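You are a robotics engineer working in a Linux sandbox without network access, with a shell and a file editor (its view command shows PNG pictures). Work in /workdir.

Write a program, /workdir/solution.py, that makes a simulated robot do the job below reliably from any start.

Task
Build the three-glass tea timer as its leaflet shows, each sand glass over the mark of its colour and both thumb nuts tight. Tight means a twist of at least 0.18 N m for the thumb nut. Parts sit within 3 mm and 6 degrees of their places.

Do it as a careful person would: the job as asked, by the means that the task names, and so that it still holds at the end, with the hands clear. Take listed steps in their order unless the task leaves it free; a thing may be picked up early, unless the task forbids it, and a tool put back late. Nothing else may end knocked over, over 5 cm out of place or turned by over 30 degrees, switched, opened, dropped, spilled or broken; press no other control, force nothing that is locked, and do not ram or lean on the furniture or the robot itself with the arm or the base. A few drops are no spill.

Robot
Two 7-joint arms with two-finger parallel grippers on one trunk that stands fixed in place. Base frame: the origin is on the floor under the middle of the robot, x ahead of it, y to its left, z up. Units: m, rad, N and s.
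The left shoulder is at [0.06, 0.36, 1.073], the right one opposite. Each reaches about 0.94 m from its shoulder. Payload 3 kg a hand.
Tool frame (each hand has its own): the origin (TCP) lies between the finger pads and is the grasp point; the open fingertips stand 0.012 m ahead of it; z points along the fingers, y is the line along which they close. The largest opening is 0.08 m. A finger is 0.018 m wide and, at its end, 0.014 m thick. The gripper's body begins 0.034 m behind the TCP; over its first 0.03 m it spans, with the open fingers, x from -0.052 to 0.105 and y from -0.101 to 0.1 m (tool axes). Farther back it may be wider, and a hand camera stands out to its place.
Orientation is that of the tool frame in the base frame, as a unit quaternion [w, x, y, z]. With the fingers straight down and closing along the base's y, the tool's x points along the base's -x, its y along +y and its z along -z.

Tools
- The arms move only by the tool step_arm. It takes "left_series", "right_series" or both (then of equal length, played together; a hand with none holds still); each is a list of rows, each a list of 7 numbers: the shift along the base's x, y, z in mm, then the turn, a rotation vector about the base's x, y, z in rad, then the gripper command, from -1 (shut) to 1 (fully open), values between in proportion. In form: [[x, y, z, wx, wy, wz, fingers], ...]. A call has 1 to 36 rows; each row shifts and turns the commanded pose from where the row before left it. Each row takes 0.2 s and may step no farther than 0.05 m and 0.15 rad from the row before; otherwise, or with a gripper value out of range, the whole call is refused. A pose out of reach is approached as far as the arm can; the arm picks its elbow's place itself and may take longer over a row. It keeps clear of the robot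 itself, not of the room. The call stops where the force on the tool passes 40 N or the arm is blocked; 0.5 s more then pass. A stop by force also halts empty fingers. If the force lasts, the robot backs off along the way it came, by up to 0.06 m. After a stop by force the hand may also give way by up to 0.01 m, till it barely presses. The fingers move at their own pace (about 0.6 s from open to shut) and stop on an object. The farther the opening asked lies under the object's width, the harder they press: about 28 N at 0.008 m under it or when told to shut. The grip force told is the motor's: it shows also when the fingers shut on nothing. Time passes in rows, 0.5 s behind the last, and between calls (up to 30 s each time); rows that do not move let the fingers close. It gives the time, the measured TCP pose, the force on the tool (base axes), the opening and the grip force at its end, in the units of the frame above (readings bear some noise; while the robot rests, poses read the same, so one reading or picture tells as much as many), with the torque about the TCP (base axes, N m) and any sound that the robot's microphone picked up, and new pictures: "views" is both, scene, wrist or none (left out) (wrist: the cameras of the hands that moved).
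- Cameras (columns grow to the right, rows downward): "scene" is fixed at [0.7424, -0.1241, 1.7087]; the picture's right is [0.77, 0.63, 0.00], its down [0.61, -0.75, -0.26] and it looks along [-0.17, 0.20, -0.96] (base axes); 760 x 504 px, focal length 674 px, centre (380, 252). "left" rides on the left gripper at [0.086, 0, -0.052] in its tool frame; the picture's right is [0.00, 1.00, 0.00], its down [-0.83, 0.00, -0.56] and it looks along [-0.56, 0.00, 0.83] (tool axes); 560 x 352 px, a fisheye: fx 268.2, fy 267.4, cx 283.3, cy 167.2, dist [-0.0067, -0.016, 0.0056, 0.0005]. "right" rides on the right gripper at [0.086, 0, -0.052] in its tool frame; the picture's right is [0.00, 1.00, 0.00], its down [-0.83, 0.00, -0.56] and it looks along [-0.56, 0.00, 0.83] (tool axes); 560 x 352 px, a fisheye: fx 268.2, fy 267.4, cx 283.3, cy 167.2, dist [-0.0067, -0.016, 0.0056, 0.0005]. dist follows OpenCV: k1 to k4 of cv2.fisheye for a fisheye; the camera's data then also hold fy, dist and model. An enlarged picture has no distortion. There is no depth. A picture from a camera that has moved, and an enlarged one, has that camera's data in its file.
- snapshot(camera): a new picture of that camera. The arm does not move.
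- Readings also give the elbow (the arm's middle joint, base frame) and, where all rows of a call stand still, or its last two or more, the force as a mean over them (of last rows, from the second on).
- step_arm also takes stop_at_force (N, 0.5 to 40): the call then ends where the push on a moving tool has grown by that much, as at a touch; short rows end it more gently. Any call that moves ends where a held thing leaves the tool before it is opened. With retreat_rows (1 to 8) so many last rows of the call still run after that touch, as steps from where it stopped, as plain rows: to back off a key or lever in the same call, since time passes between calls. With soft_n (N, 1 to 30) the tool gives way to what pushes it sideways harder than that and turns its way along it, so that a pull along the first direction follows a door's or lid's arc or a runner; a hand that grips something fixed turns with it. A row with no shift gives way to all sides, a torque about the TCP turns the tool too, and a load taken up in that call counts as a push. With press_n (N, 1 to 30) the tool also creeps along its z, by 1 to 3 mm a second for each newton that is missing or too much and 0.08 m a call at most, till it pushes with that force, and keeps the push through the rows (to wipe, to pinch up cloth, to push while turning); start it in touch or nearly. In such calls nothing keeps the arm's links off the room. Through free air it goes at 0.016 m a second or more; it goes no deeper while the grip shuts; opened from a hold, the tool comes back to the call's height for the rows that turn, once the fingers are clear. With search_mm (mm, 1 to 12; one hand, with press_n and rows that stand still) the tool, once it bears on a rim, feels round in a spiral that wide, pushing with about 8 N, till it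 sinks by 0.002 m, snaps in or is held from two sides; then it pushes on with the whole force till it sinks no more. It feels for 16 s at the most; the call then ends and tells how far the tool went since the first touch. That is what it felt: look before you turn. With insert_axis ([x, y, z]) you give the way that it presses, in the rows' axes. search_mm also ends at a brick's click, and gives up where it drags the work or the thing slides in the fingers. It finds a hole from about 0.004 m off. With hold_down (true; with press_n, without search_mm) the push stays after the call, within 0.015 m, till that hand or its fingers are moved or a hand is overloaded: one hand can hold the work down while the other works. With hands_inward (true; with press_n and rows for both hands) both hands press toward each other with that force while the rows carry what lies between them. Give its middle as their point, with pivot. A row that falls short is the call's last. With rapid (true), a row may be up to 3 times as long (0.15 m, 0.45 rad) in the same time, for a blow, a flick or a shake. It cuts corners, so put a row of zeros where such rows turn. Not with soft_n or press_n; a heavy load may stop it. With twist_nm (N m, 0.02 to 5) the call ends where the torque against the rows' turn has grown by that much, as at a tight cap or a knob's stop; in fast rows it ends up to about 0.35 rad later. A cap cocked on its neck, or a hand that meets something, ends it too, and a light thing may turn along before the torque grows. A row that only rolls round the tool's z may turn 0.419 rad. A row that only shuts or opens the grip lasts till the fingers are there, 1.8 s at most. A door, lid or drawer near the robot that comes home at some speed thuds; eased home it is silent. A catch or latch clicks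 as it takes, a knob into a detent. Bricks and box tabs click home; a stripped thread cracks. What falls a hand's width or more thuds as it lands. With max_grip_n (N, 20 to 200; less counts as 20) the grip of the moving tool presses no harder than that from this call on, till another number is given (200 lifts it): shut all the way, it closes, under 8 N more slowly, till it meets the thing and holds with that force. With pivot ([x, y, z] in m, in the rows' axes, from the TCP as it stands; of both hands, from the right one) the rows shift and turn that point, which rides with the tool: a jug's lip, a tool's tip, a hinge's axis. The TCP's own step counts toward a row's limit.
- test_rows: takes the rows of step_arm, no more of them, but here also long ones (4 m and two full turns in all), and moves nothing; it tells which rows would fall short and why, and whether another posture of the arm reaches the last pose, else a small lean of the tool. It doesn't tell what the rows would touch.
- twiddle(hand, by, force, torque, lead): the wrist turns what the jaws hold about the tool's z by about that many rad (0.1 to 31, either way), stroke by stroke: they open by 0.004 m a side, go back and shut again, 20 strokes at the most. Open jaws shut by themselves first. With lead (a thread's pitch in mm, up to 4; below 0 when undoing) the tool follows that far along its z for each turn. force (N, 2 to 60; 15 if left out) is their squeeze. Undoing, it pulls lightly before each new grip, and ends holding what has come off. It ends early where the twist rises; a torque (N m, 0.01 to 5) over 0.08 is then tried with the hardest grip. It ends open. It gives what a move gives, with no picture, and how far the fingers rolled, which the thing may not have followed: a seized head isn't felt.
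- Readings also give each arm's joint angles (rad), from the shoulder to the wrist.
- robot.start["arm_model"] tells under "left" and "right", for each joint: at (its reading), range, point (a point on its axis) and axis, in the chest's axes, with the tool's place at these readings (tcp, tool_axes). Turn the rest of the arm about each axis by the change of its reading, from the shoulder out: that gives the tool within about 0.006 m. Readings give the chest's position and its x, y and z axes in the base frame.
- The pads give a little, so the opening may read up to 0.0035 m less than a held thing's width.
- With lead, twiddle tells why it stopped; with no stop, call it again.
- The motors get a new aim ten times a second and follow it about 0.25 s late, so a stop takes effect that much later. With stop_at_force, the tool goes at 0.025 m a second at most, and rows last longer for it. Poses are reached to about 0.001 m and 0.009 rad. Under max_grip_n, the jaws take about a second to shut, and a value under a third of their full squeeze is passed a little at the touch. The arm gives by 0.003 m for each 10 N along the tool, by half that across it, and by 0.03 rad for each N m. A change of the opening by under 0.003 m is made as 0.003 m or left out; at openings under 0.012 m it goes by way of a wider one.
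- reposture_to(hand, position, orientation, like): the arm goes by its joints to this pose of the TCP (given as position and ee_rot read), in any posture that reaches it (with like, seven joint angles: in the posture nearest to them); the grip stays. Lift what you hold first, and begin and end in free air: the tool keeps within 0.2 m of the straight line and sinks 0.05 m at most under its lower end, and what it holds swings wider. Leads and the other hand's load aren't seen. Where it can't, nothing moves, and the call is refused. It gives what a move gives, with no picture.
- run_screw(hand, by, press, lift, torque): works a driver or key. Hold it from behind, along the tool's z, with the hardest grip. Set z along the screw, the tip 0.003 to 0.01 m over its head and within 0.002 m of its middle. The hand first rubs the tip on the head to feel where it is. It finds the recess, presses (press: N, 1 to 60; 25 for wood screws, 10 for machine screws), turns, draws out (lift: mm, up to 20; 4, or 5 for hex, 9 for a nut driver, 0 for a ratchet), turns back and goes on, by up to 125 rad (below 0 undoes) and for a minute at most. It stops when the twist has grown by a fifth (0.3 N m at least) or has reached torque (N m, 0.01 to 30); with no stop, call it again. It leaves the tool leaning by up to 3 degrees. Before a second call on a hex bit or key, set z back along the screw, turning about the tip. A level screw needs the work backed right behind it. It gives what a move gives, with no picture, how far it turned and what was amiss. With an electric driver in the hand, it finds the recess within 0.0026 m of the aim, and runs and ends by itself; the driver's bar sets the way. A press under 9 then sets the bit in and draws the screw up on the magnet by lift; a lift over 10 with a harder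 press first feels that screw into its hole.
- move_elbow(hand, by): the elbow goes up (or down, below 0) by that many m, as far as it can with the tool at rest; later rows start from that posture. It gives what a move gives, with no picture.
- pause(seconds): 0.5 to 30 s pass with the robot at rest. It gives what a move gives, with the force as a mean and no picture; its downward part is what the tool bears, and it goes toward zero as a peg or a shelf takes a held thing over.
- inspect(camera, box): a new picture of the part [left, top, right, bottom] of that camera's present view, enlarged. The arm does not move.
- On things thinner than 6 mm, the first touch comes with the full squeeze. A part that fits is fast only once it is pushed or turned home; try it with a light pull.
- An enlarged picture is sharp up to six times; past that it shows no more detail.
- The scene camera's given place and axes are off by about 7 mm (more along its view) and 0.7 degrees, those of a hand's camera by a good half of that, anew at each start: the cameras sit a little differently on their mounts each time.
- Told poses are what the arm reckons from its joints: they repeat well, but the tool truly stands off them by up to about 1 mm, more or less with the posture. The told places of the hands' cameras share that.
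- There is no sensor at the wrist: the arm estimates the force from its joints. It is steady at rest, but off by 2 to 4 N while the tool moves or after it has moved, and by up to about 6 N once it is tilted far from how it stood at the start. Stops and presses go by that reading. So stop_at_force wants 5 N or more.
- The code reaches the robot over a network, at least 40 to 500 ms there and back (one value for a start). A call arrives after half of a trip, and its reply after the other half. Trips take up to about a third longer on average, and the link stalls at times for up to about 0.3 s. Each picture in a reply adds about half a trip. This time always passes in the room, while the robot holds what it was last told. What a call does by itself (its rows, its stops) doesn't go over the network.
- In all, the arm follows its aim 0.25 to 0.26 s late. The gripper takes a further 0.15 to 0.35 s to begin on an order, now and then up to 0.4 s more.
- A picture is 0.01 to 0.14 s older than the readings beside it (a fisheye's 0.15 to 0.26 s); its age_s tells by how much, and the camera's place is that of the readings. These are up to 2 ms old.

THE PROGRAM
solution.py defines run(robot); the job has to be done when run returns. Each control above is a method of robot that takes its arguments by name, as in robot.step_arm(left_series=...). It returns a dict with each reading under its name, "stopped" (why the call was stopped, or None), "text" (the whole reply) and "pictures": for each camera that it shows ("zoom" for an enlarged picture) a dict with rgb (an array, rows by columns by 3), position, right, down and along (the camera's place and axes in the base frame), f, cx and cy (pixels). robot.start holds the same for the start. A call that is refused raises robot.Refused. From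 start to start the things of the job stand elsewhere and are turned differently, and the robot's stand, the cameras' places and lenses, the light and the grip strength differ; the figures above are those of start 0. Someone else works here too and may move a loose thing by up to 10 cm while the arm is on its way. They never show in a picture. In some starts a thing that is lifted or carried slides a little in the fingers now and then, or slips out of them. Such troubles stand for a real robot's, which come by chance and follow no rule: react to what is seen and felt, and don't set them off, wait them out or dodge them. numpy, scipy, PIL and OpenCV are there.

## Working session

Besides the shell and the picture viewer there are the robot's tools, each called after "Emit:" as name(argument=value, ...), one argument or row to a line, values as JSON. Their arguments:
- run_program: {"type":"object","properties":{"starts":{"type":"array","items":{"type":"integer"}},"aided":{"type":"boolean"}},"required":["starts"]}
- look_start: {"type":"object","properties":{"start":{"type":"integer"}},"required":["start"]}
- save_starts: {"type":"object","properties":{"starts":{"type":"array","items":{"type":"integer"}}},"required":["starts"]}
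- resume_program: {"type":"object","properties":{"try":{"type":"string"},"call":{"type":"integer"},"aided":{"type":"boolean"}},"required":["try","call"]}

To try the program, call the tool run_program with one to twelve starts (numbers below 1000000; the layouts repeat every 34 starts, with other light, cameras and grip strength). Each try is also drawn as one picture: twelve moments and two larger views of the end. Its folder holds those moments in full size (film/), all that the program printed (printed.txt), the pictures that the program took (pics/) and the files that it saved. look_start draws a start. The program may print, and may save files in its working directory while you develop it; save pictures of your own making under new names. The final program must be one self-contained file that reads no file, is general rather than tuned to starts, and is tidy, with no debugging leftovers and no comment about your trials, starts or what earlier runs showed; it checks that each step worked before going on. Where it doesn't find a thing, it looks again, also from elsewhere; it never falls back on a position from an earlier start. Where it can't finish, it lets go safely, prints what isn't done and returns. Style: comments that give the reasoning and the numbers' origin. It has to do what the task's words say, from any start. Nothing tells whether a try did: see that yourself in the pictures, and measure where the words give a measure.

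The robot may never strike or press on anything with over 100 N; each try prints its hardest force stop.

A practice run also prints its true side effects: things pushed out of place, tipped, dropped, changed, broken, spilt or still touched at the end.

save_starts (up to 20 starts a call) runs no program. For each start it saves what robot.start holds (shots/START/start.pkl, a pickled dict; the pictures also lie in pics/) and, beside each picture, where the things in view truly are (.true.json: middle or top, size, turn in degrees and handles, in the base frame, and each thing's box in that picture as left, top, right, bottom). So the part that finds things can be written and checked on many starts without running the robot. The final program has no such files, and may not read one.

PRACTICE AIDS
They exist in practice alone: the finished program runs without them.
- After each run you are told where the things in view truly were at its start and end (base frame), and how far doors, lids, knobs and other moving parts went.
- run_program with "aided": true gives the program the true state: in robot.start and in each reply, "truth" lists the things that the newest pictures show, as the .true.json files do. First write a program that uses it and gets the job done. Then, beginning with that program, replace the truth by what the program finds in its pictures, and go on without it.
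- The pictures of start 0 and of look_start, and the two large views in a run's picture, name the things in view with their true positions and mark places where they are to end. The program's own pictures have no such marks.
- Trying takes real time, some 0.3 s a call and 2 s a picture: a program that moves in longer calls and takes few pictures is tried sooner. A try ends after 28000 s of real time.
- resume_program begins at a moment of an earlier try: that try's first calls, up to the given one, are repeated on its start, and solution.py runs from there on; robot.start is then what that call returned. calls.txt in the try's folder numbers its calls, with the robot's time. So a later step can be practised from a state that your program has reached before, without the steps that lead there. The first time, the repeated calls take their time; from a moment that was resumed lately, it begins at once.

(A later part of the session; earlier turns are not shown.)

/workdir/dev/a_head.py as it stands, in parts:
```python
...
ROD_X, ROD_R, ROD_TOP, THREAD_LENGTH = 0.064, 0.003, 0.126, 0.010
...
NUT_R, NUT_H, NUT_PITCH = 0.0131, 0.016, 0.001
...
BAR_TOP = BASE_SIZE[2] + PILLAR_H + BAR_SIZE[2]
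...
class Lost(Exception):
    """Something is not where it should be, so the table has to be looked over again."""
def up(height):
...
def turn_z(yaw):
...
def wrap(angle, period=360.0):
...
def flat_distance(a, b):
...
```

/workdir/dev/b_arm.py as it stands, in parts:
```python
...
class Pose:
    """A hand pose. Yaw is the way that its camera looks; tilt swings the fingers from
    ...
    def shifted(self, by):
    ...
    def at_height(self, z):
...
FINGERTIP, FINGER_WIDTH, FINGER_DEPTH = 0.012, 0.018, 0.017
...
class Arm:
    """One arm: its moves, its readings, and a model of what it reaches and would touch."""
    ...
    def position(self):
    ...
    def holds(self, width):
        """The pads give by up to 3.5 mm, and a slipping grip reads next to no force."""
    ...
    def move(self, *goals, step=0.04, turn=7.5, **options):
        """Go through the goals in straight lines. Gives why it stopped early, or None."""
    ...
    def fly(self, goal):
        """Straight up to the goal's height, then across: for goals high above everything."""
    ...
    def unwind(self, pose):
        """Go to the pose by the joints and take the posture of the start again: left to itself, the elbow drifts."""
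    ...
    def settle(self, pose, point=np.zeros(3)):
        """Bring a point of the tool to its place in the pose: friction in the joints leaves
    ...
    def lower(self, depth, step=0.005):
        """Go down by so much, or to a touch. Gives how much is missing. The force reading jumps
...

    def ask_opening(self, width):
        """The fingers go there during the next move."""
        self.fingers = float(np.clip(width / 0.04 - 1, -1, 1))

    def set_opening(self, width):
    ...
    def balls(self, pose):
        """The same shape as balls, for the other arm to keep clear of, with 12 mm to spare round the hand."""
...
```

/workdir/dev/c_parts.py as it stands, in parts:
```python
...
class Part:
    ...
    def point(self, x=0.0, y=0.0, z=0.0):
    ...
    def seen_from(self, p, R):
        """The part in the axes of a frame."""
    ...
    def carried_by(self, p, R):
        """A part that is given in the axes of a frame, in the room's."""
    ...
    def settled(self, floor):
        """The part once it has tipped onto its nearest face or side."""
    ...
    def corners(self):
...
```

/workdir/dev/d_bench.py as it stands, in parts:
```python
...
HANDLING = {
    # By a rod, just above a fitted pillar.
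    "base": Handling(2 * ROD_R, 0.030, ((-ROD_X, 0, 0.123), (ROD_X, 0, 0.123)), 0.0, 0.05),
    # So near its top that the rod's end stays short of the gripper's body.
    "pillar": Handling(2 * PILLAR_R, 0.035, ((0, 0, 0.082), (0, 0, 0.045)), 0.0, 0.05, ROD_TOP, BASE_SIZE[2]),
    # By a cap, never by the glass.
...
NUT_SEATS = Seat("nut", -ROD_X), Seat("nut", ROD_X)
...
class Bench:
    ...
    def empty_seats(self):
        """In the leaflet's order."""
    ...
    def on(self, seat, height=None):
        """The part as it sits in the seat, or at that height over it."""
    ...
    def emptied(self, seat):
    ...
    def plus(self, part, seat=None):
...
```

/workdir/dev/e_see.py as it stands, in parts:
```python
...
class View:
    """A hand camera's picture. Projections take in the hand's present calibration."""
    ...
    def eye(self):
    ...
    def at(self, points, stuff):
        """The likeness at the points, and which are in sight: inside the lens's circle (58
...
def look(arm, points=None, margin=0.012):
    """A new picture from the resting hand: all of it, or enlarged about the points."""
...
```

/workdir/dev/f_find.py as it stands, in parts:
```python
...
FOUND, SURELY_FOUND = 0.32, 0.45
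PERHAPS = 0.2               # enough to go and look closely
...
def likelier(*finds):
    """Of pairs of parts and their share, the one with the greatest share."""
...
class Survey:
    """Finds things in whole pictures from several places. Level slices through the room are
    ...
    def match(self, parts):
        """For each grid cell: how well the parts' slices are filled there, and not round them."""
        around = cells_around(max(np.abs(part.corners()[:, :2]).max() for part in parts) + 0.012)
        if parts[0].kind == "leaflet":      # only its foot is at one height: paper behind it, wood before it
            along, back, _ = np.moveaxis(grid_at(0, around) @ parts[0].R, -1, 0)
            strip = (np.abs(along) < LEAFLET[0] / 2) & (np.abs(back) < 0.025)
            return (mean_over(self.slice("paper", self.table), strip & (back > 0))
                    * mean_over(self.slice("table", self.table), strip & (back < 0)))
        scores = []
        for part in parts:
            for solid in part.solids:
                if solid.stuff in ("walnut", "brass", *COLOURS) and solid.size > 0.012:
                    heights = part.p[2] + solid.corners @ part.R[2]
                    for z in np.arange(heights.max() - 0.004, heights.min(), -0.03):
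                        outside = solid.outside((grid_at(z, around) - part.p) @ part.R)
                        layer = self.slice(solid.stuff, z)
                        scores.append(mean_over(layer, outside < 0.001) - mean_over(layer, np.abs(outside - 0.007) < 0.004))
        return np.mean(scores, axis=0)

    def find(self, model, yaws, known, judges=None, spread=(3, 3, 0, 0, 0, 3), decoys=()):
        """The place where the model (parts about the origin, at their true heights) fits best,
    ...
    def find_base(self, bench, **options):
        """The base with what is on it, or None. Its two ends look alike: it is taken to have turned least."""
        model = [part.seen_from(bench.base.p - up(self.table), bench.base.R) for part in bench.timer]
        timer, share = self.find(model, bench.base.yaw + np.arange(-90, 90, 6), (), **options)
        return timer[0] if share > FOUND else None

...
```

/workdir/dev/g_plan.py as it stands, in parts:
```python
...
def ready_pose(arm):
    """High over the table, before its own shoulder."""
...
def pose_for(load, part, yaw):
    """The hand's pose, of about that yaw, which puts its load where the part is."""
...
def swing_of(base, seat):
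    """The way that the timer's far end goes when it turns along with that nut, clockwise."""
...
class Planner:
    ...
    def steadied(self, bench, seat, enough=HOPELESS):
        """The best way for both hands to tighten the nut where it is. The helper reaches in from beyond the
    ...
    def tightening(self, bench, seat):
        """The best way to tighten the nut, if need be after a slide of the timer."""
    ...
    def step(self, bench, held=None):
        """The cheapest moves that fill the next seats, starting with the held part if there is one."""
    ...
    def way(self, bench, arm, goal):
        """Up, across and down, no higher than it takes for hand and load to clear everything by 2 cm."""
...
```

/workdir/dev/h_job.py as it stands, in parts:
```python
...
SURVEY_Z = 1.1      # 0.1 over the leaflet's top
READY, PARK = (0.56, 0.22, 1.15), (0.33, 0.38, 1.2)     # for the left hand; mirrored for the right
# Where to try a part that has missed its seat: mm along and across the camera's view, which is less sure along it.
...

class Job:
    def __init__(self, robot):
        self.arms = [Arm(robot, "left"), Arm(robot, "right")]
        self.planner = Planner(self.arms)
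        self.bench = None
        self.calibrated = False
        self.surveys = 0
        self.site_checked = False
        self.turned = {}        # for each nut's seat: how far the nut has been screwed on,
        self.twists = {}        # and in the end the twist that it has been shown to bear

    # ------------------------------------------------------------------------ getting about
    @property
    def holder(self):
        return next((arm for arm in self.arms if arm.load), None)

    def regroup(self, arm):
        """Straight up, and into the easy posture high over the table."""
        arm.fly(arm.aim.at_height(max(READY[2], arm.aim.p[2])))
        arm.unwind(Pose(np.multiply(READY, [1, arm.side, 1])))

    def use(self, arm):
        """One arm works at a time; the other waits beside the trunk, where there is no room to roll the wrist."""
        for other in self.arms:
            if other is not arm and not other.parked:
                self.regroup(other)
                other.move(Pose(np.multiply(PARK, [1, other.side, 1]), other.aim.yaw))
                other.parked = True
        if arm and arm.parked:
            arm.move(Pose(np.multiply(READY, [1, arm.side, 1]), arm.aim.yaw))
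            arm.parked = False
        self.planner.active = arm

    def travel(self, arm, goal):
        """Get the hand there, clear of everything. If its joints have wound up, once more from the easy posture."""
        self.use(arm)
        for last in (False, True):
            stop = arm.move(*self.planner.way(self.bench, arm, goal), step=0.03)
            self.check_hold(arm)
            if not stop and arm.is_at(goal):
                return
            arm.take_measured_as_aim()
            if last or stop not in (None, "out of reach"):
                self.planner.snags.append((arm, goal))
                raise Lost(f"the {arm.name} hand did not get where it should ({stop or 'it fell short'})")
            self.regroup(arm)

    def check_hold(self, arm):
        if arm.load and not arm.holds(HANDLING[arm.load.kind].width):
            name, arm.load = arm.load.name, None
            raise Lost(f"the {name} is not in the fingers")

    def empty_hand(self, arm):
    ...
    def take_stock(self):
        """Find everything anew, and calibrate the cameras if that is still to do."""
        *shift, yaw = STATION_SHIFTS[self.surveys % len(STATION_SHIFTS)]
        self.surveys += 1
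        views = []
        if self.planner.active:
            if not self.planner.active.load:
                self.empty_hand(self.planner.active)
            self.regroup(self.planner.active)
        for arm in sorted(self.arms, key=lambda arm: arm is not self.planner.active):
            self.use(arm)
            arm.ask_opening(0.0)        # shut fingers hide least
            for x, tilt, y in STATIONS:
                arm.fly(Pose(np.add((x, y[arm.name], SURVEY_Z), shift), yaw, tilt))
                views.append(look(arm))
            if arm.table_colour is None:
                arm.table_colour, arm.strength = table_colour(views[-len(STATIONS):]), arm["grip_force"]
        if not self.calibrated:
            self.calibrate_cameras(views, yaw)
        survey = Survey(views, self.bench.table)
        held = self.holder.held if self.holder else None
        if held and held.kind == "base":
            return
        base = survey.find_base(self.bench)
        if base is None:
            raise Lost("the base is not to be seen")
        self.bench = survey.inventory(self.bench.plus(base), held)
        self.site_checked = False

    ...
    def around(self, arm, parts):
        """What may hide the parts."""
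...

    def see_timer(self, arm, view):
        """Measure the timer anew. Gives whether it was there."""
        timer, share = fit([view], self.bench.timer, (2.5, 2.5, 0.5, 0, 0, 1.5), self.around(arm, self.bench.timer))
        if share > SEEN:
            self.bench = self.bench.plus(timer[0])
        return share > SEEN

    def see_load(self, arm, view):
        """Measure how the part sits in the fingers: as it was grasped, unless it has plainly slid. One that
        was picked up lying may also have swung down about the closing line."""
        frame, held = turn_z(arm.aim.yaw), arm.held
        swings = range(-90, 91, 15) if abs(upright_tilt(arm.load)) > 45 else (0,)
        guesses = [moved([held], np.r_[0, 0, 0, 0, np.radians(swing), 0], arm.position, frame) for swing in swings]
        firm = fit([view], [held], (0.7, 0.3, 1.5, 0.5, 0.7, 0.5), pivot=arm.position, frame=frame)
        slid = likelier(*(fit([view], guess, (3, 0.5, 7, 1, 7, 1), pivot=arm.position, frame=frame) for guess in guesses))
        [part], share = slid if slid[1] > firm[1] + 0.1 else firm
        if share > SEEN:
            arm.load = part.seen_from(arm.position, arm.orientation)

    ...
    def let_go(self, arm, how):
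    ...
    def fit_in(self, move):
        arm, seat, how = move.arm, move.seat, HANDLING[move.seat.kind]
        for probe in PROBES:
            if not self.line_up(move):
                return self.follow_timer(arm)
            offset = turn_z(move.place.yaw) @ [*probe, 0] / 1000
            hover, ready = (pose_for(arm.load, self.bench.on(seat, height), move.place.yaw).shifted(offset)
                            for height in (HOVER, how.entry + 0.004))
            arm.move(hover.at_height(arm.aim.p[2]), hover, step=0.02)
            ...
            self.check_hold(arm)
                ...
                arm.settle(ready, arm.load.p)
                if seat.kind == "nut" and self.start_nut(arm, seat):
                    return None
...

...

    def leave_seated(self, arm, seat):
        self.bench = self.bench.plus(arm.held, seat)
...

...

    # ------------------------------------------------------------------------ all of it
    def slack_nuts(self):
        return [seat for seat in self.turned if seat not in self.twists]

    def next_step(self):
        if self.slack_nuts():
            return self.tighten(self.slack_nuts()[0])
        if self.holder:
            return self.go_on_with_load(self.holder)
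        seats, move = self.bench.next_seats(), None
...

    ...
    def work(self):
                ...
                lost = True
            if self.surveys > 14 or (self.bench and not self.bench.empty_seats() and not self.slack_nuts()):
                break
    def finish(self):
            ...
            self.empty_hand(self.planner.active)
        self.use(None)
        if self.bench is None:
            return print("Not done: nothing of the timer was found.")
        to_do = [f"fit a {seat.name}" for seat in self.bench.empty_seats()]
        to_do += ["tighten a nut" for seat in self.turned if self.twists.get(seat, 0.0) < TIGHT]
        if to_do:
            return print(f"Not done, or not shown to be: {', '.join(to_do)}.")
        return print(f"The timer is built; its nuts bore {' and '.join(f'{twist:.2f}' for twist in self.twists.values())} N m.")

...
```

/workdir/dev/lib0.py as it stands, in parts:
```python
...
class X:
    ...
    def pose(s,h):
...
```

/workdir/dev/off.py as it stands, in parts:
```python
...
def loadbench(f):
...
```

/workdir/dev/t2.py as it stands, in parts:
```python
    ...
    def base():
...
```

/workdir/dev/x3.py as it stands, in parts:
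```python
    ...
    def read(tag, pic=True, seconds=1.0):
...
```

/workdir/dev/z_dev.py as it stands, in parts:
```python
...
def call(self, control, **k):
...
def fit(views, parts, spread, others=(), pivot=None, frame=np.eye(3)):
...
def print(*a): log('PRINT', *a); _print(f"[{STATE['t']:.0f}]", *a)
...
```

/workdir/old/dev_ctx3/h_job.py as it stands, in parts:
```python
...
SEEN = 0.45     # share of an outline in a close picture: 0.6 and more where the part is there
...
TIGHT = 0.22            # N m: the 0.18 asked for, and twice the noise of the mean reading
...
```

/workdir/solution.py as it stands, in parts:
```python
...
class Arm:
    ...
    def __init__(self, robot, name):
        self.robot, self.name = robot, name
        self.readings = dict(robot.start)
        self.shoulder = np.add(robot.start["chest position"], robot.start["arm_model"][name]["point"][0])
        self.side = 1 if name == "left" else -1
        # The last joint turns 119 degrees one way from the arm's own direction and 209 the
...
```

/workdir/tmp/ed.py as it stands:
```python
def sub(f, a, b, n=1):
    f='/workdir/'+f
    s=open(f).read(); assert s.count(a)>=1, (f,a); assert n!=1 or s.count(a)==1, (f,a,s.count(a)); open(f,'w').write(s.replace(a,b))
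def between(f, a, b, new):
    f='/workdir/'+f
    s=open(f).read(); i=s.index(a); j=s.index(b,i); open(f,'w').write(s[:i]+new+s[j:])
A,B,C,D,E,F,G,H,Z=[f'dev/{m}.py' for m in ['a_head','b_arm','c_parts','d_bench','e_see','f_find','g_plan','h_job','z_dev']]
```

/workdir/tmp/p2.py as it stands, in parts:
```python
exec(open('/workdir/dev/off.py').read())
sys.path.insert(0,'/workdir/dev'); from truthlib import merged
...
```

```bash
cd /workdir; python3 - <<'EOF'
exec(open('/workdir/tmp/ed.py').read())
between(H,'READY, PARK =','class Job:','''PARK = (0.33, 0.38, 1.2)        # for the left hand; mirrored for the right
# Where to try a part that has missed its seat: mm along and across the camera's view, which is less sure along it.
PROBES = [(0, 0), (0, 0), (1.5, 0), (-1.5, 0), (0, 1.5), (0, -1.5), (3, 0), (-3, 0)]
# The rod stands 8 mm proud of the bar, and the mouth of the nut takes up 2 of them.
NUT_TRAVEL = 0.006
# Twists in N m. The gauge is good to 0.02 and leaves out the timer's friction on the table, so it errs on the low side.
SNUG, WELL_TIGHT = 0.08, 0.22
# A weak hand slips on the nut before that; it then presses down on it too, with these forces (N).
PRESSES = (0, 12, 15, 15)
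STIFFNESS = 1850.0      # N/m: a hand that is sent on past a touch presses with about this much


''')
sub(H,'''        self.arms = [Arm(robot, "left"), Arm(robot, "right")]
''','''        readings = dict(robot.start)
        self.arms = [Arm(robot, name, readings) for name in ("left", "right")]
''')
between(H,'        self.turned = {}','    # ------------------------------------------------------------------------ getting about','''        self.twists = {seat: [0.0, 0.0] for seat in NUT_SEATS}      # as measured after each stroke
        self.tightened = []     # the seats of the nuts that are done with
        self.idle_force = None  # what the helping hand reads while nothing touches it

''')
between(H,'    def regroup(self','    def travel(self','''    def regroup(self, arm):
        """Straight up, and into the easy posture high over the table."""
        arm.fly(arm.aim.at_height(max(ready_pose(arm).p[2], arm.aim.p[2])))
        arm.unwind(ready_pose(arm))

    def park(self, arm):
        """Beside the trunk, where there is no room to roll the wrist."""
        if not arm.waits:
            self.regroup(arm)
            arm.move(Pose(np.multiply(PARK, [1, arm.side, 1]), arm.aim.yaw))
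            arm.waits = True

    def use(self, arm):
        """One arm moves at a time; the other waits."""
        self.park(next(other for other in self.arms if other is not arm))
        if arm.waits:
            arm.move(replace(ready_pose(arm), yaw=arm.aim.yaw))
        arm.waits, self.planner.active = False, arm

''')
sub(H,'''stop = arm.move(*self.planner.way(self.bench, arm, goal), step=0.03)''','''stop = arm.move(*self.planner.way(self.bench, arm, goal), step=0.02 if arm.load else 0.03)''')
sub(H,'''            name, arm.load = arm.load.name, None
            raise Lost(f"the {name} is not in the fingers")
''','''            part, arm.load = arm.held, None
            if part.kind == "base":     # it is looked for where it was last, and the same way round
                self.bench = self.bench.plus(part.settled(self.bench.table))
            raise Lost(f"the {part.name} is not in the fingers")
''')
sub(H,'if seat.kind == "nut" and self.start_nut(arm, seat):','if seat.kind == "nut" and self.start_nut(move):')
between(H,'    def leave_seated(self','    # ------------------------------------------------------------------------ all of it','''    def see_seated(self, arm, seat, height=None):
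        """Measure the timer and the part in its seat. Gives how far that is off its place, and its share."""
        view = look(arm, np.vstack([self.bench.base.corners(), self.bench.on(seat).corners()]))
        if not self.see_timer(arm, view):
            raise Lost("the timer is not where it was")
        others = self.bench.emptied(seat).things
        [found], share = fit([view], [self.bench.on(seat, height)], (0.7, 0.7, 3, 1, 1, 1), others)
        return found.p - self.bench.on(seat).p, share

    def leave_seated(self, arm, seat):
        self.bench = self.bench.plus(arm.held, seat)
        self.let_go(arm, HANDLING[seat.kind])
        offset, share = self.see_seated(arm, seat)
        if share < SEEN or np.linalg.norm(offset) > 0.003:
            self.bench = self.bench.emptied(seat)
            raise Lost(f"the {seat.name} is not in its seat")

    # ------------------------------------------------------------------------ the nuts
    def start_nut(self, move):
        """Set the nut on its rod, give it one stroke and try it with a light pull, which lifts
        that end of the timer if the thread has caught. Gives whether it has."""
        arm, seat = move.arm, move.seat
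        arm.lower(0.011, step=0.002)
        arm.move(arm.aim.shifted(up(-0.001)))
        self.check_hold(arm)
        nut, start = arm.load.carried_by(arm.aim.p, arm.aim.R), arm.aim.yaw
        stroke = [pose_for(arm.load, replace(nut, R=np.eye(3)), start - angle).shifted(up(-NUT_PITCH * angle / 360))
                  for angle in np.arange(7.5, move.stroke + 1, 7.5)]
        arm.move(*stroke, turn=8)
        arm.move(stroke[-1].shifted(up(0.007)), step=0.002)
        rod = self.bench.base.point(seat.x, 0, ROD_TOP)
        view = look(arm, self.bench.base.corners())
        [base, *_], share = fit([view], self.bench.timer, (1, 1, 4, 1, 1.5, 2), self.around(arm, self.bench.timer), rod, self.bench.base.R)
        lifted = share > SEEN and base.point(seat.x, 0, ROD_TOP)[2] - rod[2] > 0.002
        if arm.holds(HANDLING["nut"].width) and not lifted:
            return False
        # A nut that has drawn itself out of the fingers was fast, too.
        arm.load, self.bench = None, self.bench.plus(nut, seat)
        if lifted:
            arm.move(stroke[-1].shifted(up(0.001)), step=0.002)
        self.let_go(arm, HANDLING["nut"])
        self.nut_height(arm, seat)
        return True

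    def nut_height(self, arm, seat):
        """How high the nut's underside still stands over the bar."""
        offset, share = self.see_seated(arm, seat, BAR_TOP + NUT_TRAVEL / 2)
        if share < PERHAPS:
            self.bench = self.bench.emptied(seat)
            raise Lost("there is no nut on the rod")
        return np.clip(offset[2], 0, NUT_TRAVEL)

    def slide_timer(self, arm, poses, goal):
        how, was = HANDLING["bar"], self.bench.base
        self.use(arm)
        arm.ask_opening(how.opening)
        self.travel(arm, poses[0].shifted(up(0.05)))
        if not self.see_timer(arm, look(arm, was.corners())):
            raise Lost("the timer is not where it was")
        poses = [replace(pose, p=pose.p + self.bench.base.p - was.p, yaw=pose.yaw + wrap(self.bench.base.yaw - was.yaw)) for pose in poses]
        arm.move(poses[0].shifted(up(0.05)))
        if arm.lower(0.05) < 0.003:
            arm.settle(poses[0])
            arm.set_opening(0.0)
            if arm.holds(how.width) and not arm.move(*poses[1:], step=0.004, turn=3):
                self.bench = self.bench.plus(goal)
        self.let_go(arm, replace(how, look=0.05))
        if not self.see_timer(arm, look(arm, goal.corners())) or flat_distance(self.bench.base.point(ROD_X), goal.point(ROD_X)) > 0.01:
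            self.planner.snags.append((arm, poses[0]))
            raise Lost("the timer did not slide along")

    def regrip(self, plan, seat, height):
        """Take the nut as if it stood so high over the bar, with a whole stroke ahead."""
        arm = plan.arm
        arm.set_opening(0.036)
        arm.move(replace(arm.aim, yaw=plan.first.yaw), turn=20)
        if self.twists[seat][-1] > SNUG:        # slipping fingers work the timer aside
            self.see_timer(arm, look(arm))
        arm.settle(replace(plan.first, p=self.bench.on(seat).p + HANDLING["nut"].holds[0] + up(height)))
        self.idle_force = plan.helper["wrist_force"]
        arm.set_opening(0.0)
        if not arm.holds(HANDLING["nut"].width):
            raise Lost("the nut was not caught")

    def turn_nut(self, plan, seat, angle, turn):
        """One stroke. Gives the twist: the wrist's own reading is far too coarse, but the resting
        helper feels to 0.15 N how the timer's far end presses on it, a known lever away."""
        arm = plan.arm
        stop = arm.move(replace(arm.aim.shifted(up(-NUT_PITCH * angle / 360)), yaw=arm.aim.yaw - angle), turn=turn)
        if stop or arm.position[2] - FINGERTIP < self.bench.table + BAR_TOP + 0.001:      # on the bar, they would turn that instead
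            raise Lost(f"the fingers did not stay on the nut ({stop or 'they slid down'})")
        push = np.subtract(plan.helper["wrist_force"], self.idle_force) @ swing_of(self.bench.base, seat)
        self.twists[seat].append(2 * ROD_X * push)
        return self.twists[seat][-1]

    def proven_twist(self, seat):
        """The second highest, as a single reading may be a fluke."""
        return sorted(self.twists[seat])[-2]

    def run_down(self, plan, seat, height):
        """Screw the nut on till it is snug, in strokes so short that the fingers hardly slip when it gets there."""
        count = int(np.ceil(plan.stroke / 60))
        for turned in np.arange(0, 360 * (height / NUT_PITCH + 3), plan.stroke):        # three turns for what the camera may be off
            self.regrip(plan, seat, max(height - NUT_PITCH * turned / 360, 0) + 0.001)
            if any(self.turn_nut(plan, seat, plan.stroke / count, 15) > SNUG for _ in range(count)):
                return
        raise Lost("the nut does not come down on the bar")

    def press(self, arm, force):
        """Each pad has a step at the TCP's level. Gripped below it, the nut bears a press on that step."""
        before, level, press = arm["wrist_force"][2], arm.aim.p[2], 0.0
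        for _ in range(3):
            if abs(force - press) > 1.5 and level - arm.aim.p[2] < 0.012:
                arm.move(arm.aim.shifted(up((press - force) / STIFFNESS)), step=0.003)
                press = arm.call("pause", seconds=0.5)[f"{arm.name}_wrist_force"][2] - before

    def pull_tight(self, plan, seat):
        """The twist grows by 0.005 N m a degree, so four short strokes take it as far as the fingers can."""
        for force in PRESSES:
            self.regrip(plan, seat, 0.0035 if force else 0.001)
            self.press(plan.arm, force)
            for _ in range(4):
                if self.proven_twist(seat) < WELL_TIGHT:
                    self.turn_nut(plan, seat, 25, 4)
            if force:
                plan.arm.move(plan.arm.aim.at_height(plan.arm.position[2] + 0.001), step=0.002)
            if self.proven_twist(seat) >= WELL_TIGHT:
                break

    def tighten(self, seats):
        """Tighten the one of those nuts that is easier to get at."""
        plan, seat = min(((self.planner.tightening(self.bench, seat), seat) for seat in seats), key=lambda way: way[0].cost)
        if plan.slide:
            self.slide_timer(*plan.slide)
            plan = self.planner.steadied(self.bench, seat)
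        if plan.arm is None:
            raise Lost("the two hands cannot get at the timer together")
        arm, helper = plan.arm, plan.helper
        self.use(helper)
        helper.ask_opening(0.0)
        self.travel(helper, plan.stop.shifted(up(0.05)))
        if helper.lower(0.05) > 0.003:
            self.planner.snags.append((helper, plan.stop))
            raise Lost("the fingers met something on their way down beside the bar")
        helper.waits, self.bench = True, replace(self.bench, helper=helper.balls(plan.stop))
        try:
            self.use(arm)
            arm.ask_opening(HANDLING["nut"].opening)
            self.travel(arm, plan.first.shifted(up(0.04)))
            height = self.nut_height(arm, seat)
            arm.move(replace(plan.first, p=self.bench.on(seat).p + HANDLING["nut"].holds[0] + up(0.04)))
            arm.lower(0.039 - height)
            self.run_down(plan, seat, height)
            self.pull_tight(plan, seat)
            self.let_go(arm, HANDLING["nut"])
            if self.nut_height(arm, seat) > 0.002:
                raise Lost("the nut is stuck before it is down on the bar")
            self.tightened.append(seat)
        finally:        # whatever has happened, the hands leave one after the other
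            arm.set_opening(HANDLING["nut"].opening)
            self.park(arm)
            helper.waits, self.planner.active = False, helper
            self.bench = replace(self.bench, helper=np.zeros((0, 4)))
            helper.move(plan.stop.shifted(0.004 * swing_of(self.bench.base, seat)), plan.stop.shifted(up(0.05)), step=0.01)

''')
between(H,'    def slack_nuts(self','        if self.holder:\n            return self.go_on','''    def slack_nuts(self):
        return [seat for seat in NUT_SEATS if seat not in self.tightened]

    def next_step(self):
        if not self.bench.empty_seats():
            return self.tighten(self.slack_nuts())
''')
sub(H,'if self.surveys > 14 or (self.bench and not self.bench.empty_seats() and not self.slack_nuts()):','if self.surveys > 14 or not self.slack_nuts():')
sub(H,'''        self.use(None)
''','''        for arm in sorted(self.arms, key=lambda arm: arm is not self.planner.active):
            self.park(arm)
''')
sub(H,'''        to_do += ["tighten a nut" for seat in self.turned if self.twists.get(seat, 0.0) < TIGHT]
''','''        to_do += ["tighten a nut" for seat in NUT_SEATS if seat not in self.tightened or self.proven_twist(seat) < TIGHT]
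''')
sub(H,"""for twist in self.twists.values())} N m.")""","""for twist in map(self.proven_twist, NUT_SEATS))} N m.")""")
EOF
grep -n "READY\|parked" dev/h_job.py dev/z_dev.py; sed -n 1,40p runs/019_start0/log.txt | cut -c1-160 | head -5; grep -h "leave_seated" runs/019*/log.txt | cut -c1-140 | awk '{print $5,$6,$7}' | sort | uniq -c | sort -k2,2 -k3 | head -50
```

```text
[0 #0] > take_stock 
[2 #2]    reposture right [0.5599, -0.22, 1.1503] [0.323, -0.134, -0.045, 2.019, -0.01, 1.251, 0.284] [0.0981, -0.3509, 1.3968]
[18 #14]    reposture left [0.5595, 0.2198, 1.1502] [0.318, -0.136, -0.042, 2.023, -0.007, 1.248, 0.279] [0.0981, 0.3511, 1.397]
[37 #25] find base z 0.750 lean 0 0.60 [0.6235 0.0239 0.7272] -88 
[60 #40] calibrate right 0.85 [-0.0062  0.0005 -0.0058 -0.0049 -0.0009 -0.0009] [0.6239 0.0187 0.7306] err [0.9 0.7 0.6] 0.4
      1 bar 0.61 d
      1 bar 0.71 d
      1 bar 0.81 d
      3 bar 0.87 d
      1 bar 0.89 d
      1 green glass 0.64
      1 green glass 0.65
      2 green glass 0.67
      1 green glass 0.69
      1 green glass 0.73
      1 green glass 0.74
      1 pillar 0.76 d
      1 pillar 0.85 d
      1 pillar 0.90 d
      1 pillar 0.91 d
      2 pillar 0.92 d
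      1 pillar 0.94 d
      3 pillar 0.96 d
      4 pillar 0.97 d
      1 red glass 0.66
      1 red glass 0.67
      2 red glass 0.73
      1 red glass 0.75
      1 red glass 0.76
      1 red glass 0.77
      1 yellow glass 0.62
      1 yellow glass 0.65
      1 yellow glass 0.75
      1 yellow glass 0.76
      1 yellow glass 0.77
      1 yellow glass 0.78
      1 yellow glass 0.80
```

```bash
cd /workdir; python3 - <<'EOF'
exec(open('/workdir/tmp/ed.py').read())
between(H,'    def see_timer(self','    def see_load(self','''    def see_timer(self, arm, view):
        """Measure the timer anew, first close to where it was. Gives whether it was there."""
        for spread in ((2.5, 2.5, 0.5, 0, 0, 1.5), (6, 6, 0.5, 0, 0, 6)):
            timer, share = fit([view], self.bench.timer, spread, self.around(arm, self.bench.timer))
            if share > SEEN:
                self.bench = self.bench.plus(timer[0])
                return True
        return False

''')
sub(H,'''        if not self.see_timer(arm, view):
            raise Lost("the timer is not where it was")
        others = self.bench.emptied(seat).things
        [found], share = fit([view], [self.bench.on(seat, height)], (0.7, 0.7, 3, 1, 1, 1), others)
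        return''','''        timer_seen = self.see_timer(arm, view)
        [found], share = fit([view], [self.bench.on(seat, height)], (0.7, 0.7, 3, 1, 1, 1), self.bench.emptied(seat).things)
        if not timer_seen and share < SEEN:
            raise Lost("the timer is not where it was")
        return''')
between(H,'        [base, *_], share = fit([view], self.bench.timer, (1, 1, 4','        self.let_go(arm, HANDLING["nut"])\n        self.nut_height','''        [base, *_], share = fit([view], self.bench.timer, (1, 1, 4, 1, 1.5, 4), self.around(arm, self.bench.timer), rod, self.bench.base.R)
        if arm.holds(HANDLING["nut"].width):        # or else it has drawn itself out of the fingers, and was fast, too
            if share > SEEN and base.point(seat.x, 0, ROD_TOP)[2] - rod[2] < 0.002:
                return False
            arm.move(stroke[-1].shifted(up(0.001)), step=0.002)
        self.bench = self.bench.plus(nut, seat)
''')
between(H,'            if arm.holds(how.width) and not arm.move(*poses[1:]','        self.let_go(arm, replace(how','''            if arm.holds(how.width):
                held = self.bench.base.seen_from(arm.position, turn_z(arm.aim.yaw))
                arm.move(*poses[1:], step=0.004, turn=3)
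                self.bench = self.bench.plus(held.carried_by(arm.position, turn_z(arm.aim.yaw)).settled(self.bench.table))
''')
sub(H,'''        arm = plan.arm
        arm.set_opening(0.036)
''','''        arm = plan.arm
        arm.ease_off()
        arm.set_opening(0.036)
''')
sub(H,'''            if force:
                plan.arm.move(plan.arm.aim.at_height(plan.arm.position[2] + 0.001), step=0.002)
''','')
sub(H,'''            self.let_go(arm, HANDLING["nut"])
            if self.nut_height(arm, seat) > 0.002:
                raise Lost("the nut is stuck before it is down on the bar")
            self.tightened.append(seat)
        finally:        # whatever has happened, the hands leave one after the other
''','''            self.tightened.append(seat)
            arm.ease_off()
            self.let_go(arm, HANDLING["nut"])
            if self.nut_height(arm, seat) > 0.002:      # then its twist is that of a jammed thread
                self.twists[seat] = [0.0, 0.0]
        finally:        # whatever has happened, the hands leave one after the other
            arm.ease_off()
''')
sub(H,'if seat not in self.tightened]','if seat not in self.tightened and self.proven_twist(seat) < TIGHT]')
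sub(H,'if seat not in self.tightened or self.proven_twist(seat) < TIGHT]','if self.proven_twist(seat) < TIGHT]')
sub(B,'''    def ask_opening(self''','''    def ease_off(self):
        """End a downward press: the aim comes up to where the hand is."""
        if self.position[2] - self.aim.p[2] > 0.0015:
            self.move(self.aim.at_height(self.position[2]), step=0.002)

    def ask_opening(self''')
sub(F,'''        scores = []
        for part in parts:
''','''        scores = []
        for part in [part for part in parts if part.kind in ("base", "bar")] or parts:      # of the timer, its wood tells most
''')
sub(F,'''        timer, share = self.find(model, bench.base.yaw + np.arange(-90, 90, 6), (), **options)
''','''        timer, share = fit(self.views, bench.timer, (3, 3, 0, 0, 0, 3))
        if share < SURELY_FOUND:
            timer, share = likelier((timer, share), self.find(model, bench.base.yaw + np.arange(-90, 90, 6), (), **options))
''')
EOF
sed -n '/def find_base/,/return timer/p' dev/f_find.py; ls runs/020_start0/*.pkl | grep survey; ls runs/020_start0/pics | head -3;  ls runs/020_start0/pics | wc -l; grep -h "find base" runs/020*/log.txt runs/019*/log.txt | awk '{print $9}' | sort | tr '\n' ' '
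```

```text
    def find_base(self, bench, **options):
        """The base with what is on it, or None. Its two ends look alike: it is taken to have turned least."""
        model = [part.seen_from(bench.base.p - up(self.table), bench.base.R) for part in bench.timer]
        timer, share = fit(self.views, bench.timer, (3, 3, 0, 0, 0, 3))
        if share < SURELY_FOUND:
            timer, share = likelier((timer, share), self.find(model, bench.base.yaw + np.arange(-90, 90, 6), (), **options))
        return timer[0] if share > FOUND else None
runs/020_start0/survey1.pkl
runs/020_start0/survey10.pkl
runs/020_start0/survey14.pkl
runs/020_start0/survey2.pkl
runs/020_start0/survey5.pkl
runs/020_start0/survey6.pkl
runs/020_start0/survey8.pkl
000_left.json
000_left.png
000_right.json
224
0.05 0.05 0.05 0.06 0.07 0.07 0.07 0.08 0.08 0.08 0.09 0.09 0.09 0.09 0.09 0.09 0.09 0.09 0.10 0.10 0.10 0.10 0.11 0.11 0.11 0.11 0.11 0.11 0.12 0.12 0.12 0.12 0.13 0.13 0.15 0.16 0.41 0.44 0.46 0.49 0.49 0.51 0.51 0.52 0.52 0.52 0.53 0.54 0.55 0.55 0.58 0.58 0.59 0.60 0.60 0.60 0.61 0.62 0.62 0.62 0.63 0.63 0.63 0.64 0.64 0.64 0.64 0.65 0.65 0.65 0.65 0.65 0.65 0.66 0.66 0.66 0.66 0.66 0.66 0.66 0.66 0.66 0.66 0.67 0.67 0.67 0.67 0.68 0.68 0.68 0.68 0.69 0.69 0.70 0.70 0.71 0.72 0.73 0.73 0.74 0.74 0.74 0.74 0.75 0.76 0.78 0.79 0.79 0.80 0.81 0.81 0.82 0.82 0.83 0.84 0.84 0.85 0.85 0.85 0.85 0.87 0.87 0.87 0.87 0.88 
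```

```bash
cd /workdir; ls runs/020_start0/pics | tail -5; cat runs/020_start0/pics/$(ls runs/020_start0/pics | grep json | tail -1); cat > tmp/s2.py <<'EOF'
exec(open('/workdir/dev/off.py').read())
import time
for run in sys.argv[1:]:
    fs=sorted(glob.glob(f'{run}/survey*.pkl'),key=lambda f:int(f.split('survey')[-1][:-4]))
    V,b=loadbench(fs[1]); arms={v.arm.name:v.arm for v in V}
    J=[f for f in sorted(glob.glob(f'{run}/pics/*.json')) if 'zoom' not in f and 'scene' not in f]
    views=[]
    for f in J:
        d=json.load(open(f))
        if d.get('model')!='fisheye' or d['position'][2]<1.1: continue
        d['rgb']=cv2.imread(f[:-5]+'.png')[:,:,::-1].copy(); views.append(View(arms['left' if 'left' in os.path.basename(f) else 'right'],d))
    views=views[-48:]
    o=[]
    for k in range(0,len(views),6):
        s=Survey(views[k:k+6],b.table); t=time.time()
        bb=b.plus(replace(b.base,p=b.base.p+[0.05,0.06,0],R=turn_z(20)@b.base.R))
        f=s.find_base(bb); o.append('X' if f is None else f'{1000*flat_distance(f.p,b.base.p):.0f}/{wrap(f.yaw-b.base.yaw):.0f}')
        o.append(f'({fit(s.views,b.timer,(3,3,0,0,0,3))[1]:.2f})')
    print(run,len(b.filled),*o,flush=True)
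EOF
OMP_NUM_THREADS=1 python3 tmp/s2.py runs/020_start0 runs/020_start102 runs/019_start1
```

```text
531_left.png
534_left.json
534_left.png
537_left.json
537_left.png
{"position": [0.5809, 0.3393, 1.1827], "right": [0.4228, 0.9063, -0.004], "down": [0.7532, -0.3491, 0.5575], "along": [0.5038, -0.2387, -0.8302], "f": 268.2, "cx": 283.3, "cy": 167.2, "fy": 267.4, "dist": [-0.0067, -0.016, 0.0056, 0.0005], "model": "fisheye", "age_s": 0.244}runs/020_start0 3 0/0 (0.55) 0/0 (0.63) 0/0 (0.69) 1/0 (0.55) 0/0 (0.58) 0/0 (0.64) 0/0 (0.67) 1/1 (0.57)
runs/020_start102 3 1/-1 (0.58) 1/-0 (0.59) 0/-0 (0.65) 1/-1 (0.62) 1/-1 (0.62) 1/-0 (0.61) 0/-0 (0.64) 1/-1 (0.61)
runs/019_start1 7 0/-1 (0.54) 0/-0 (0.53) 0/-1 (0.51) 1/-2 (0.46) 1/-2 (0.47) 1/-0 (0.54) 1/-1 (0.49) 1/-2 (0.46)
```

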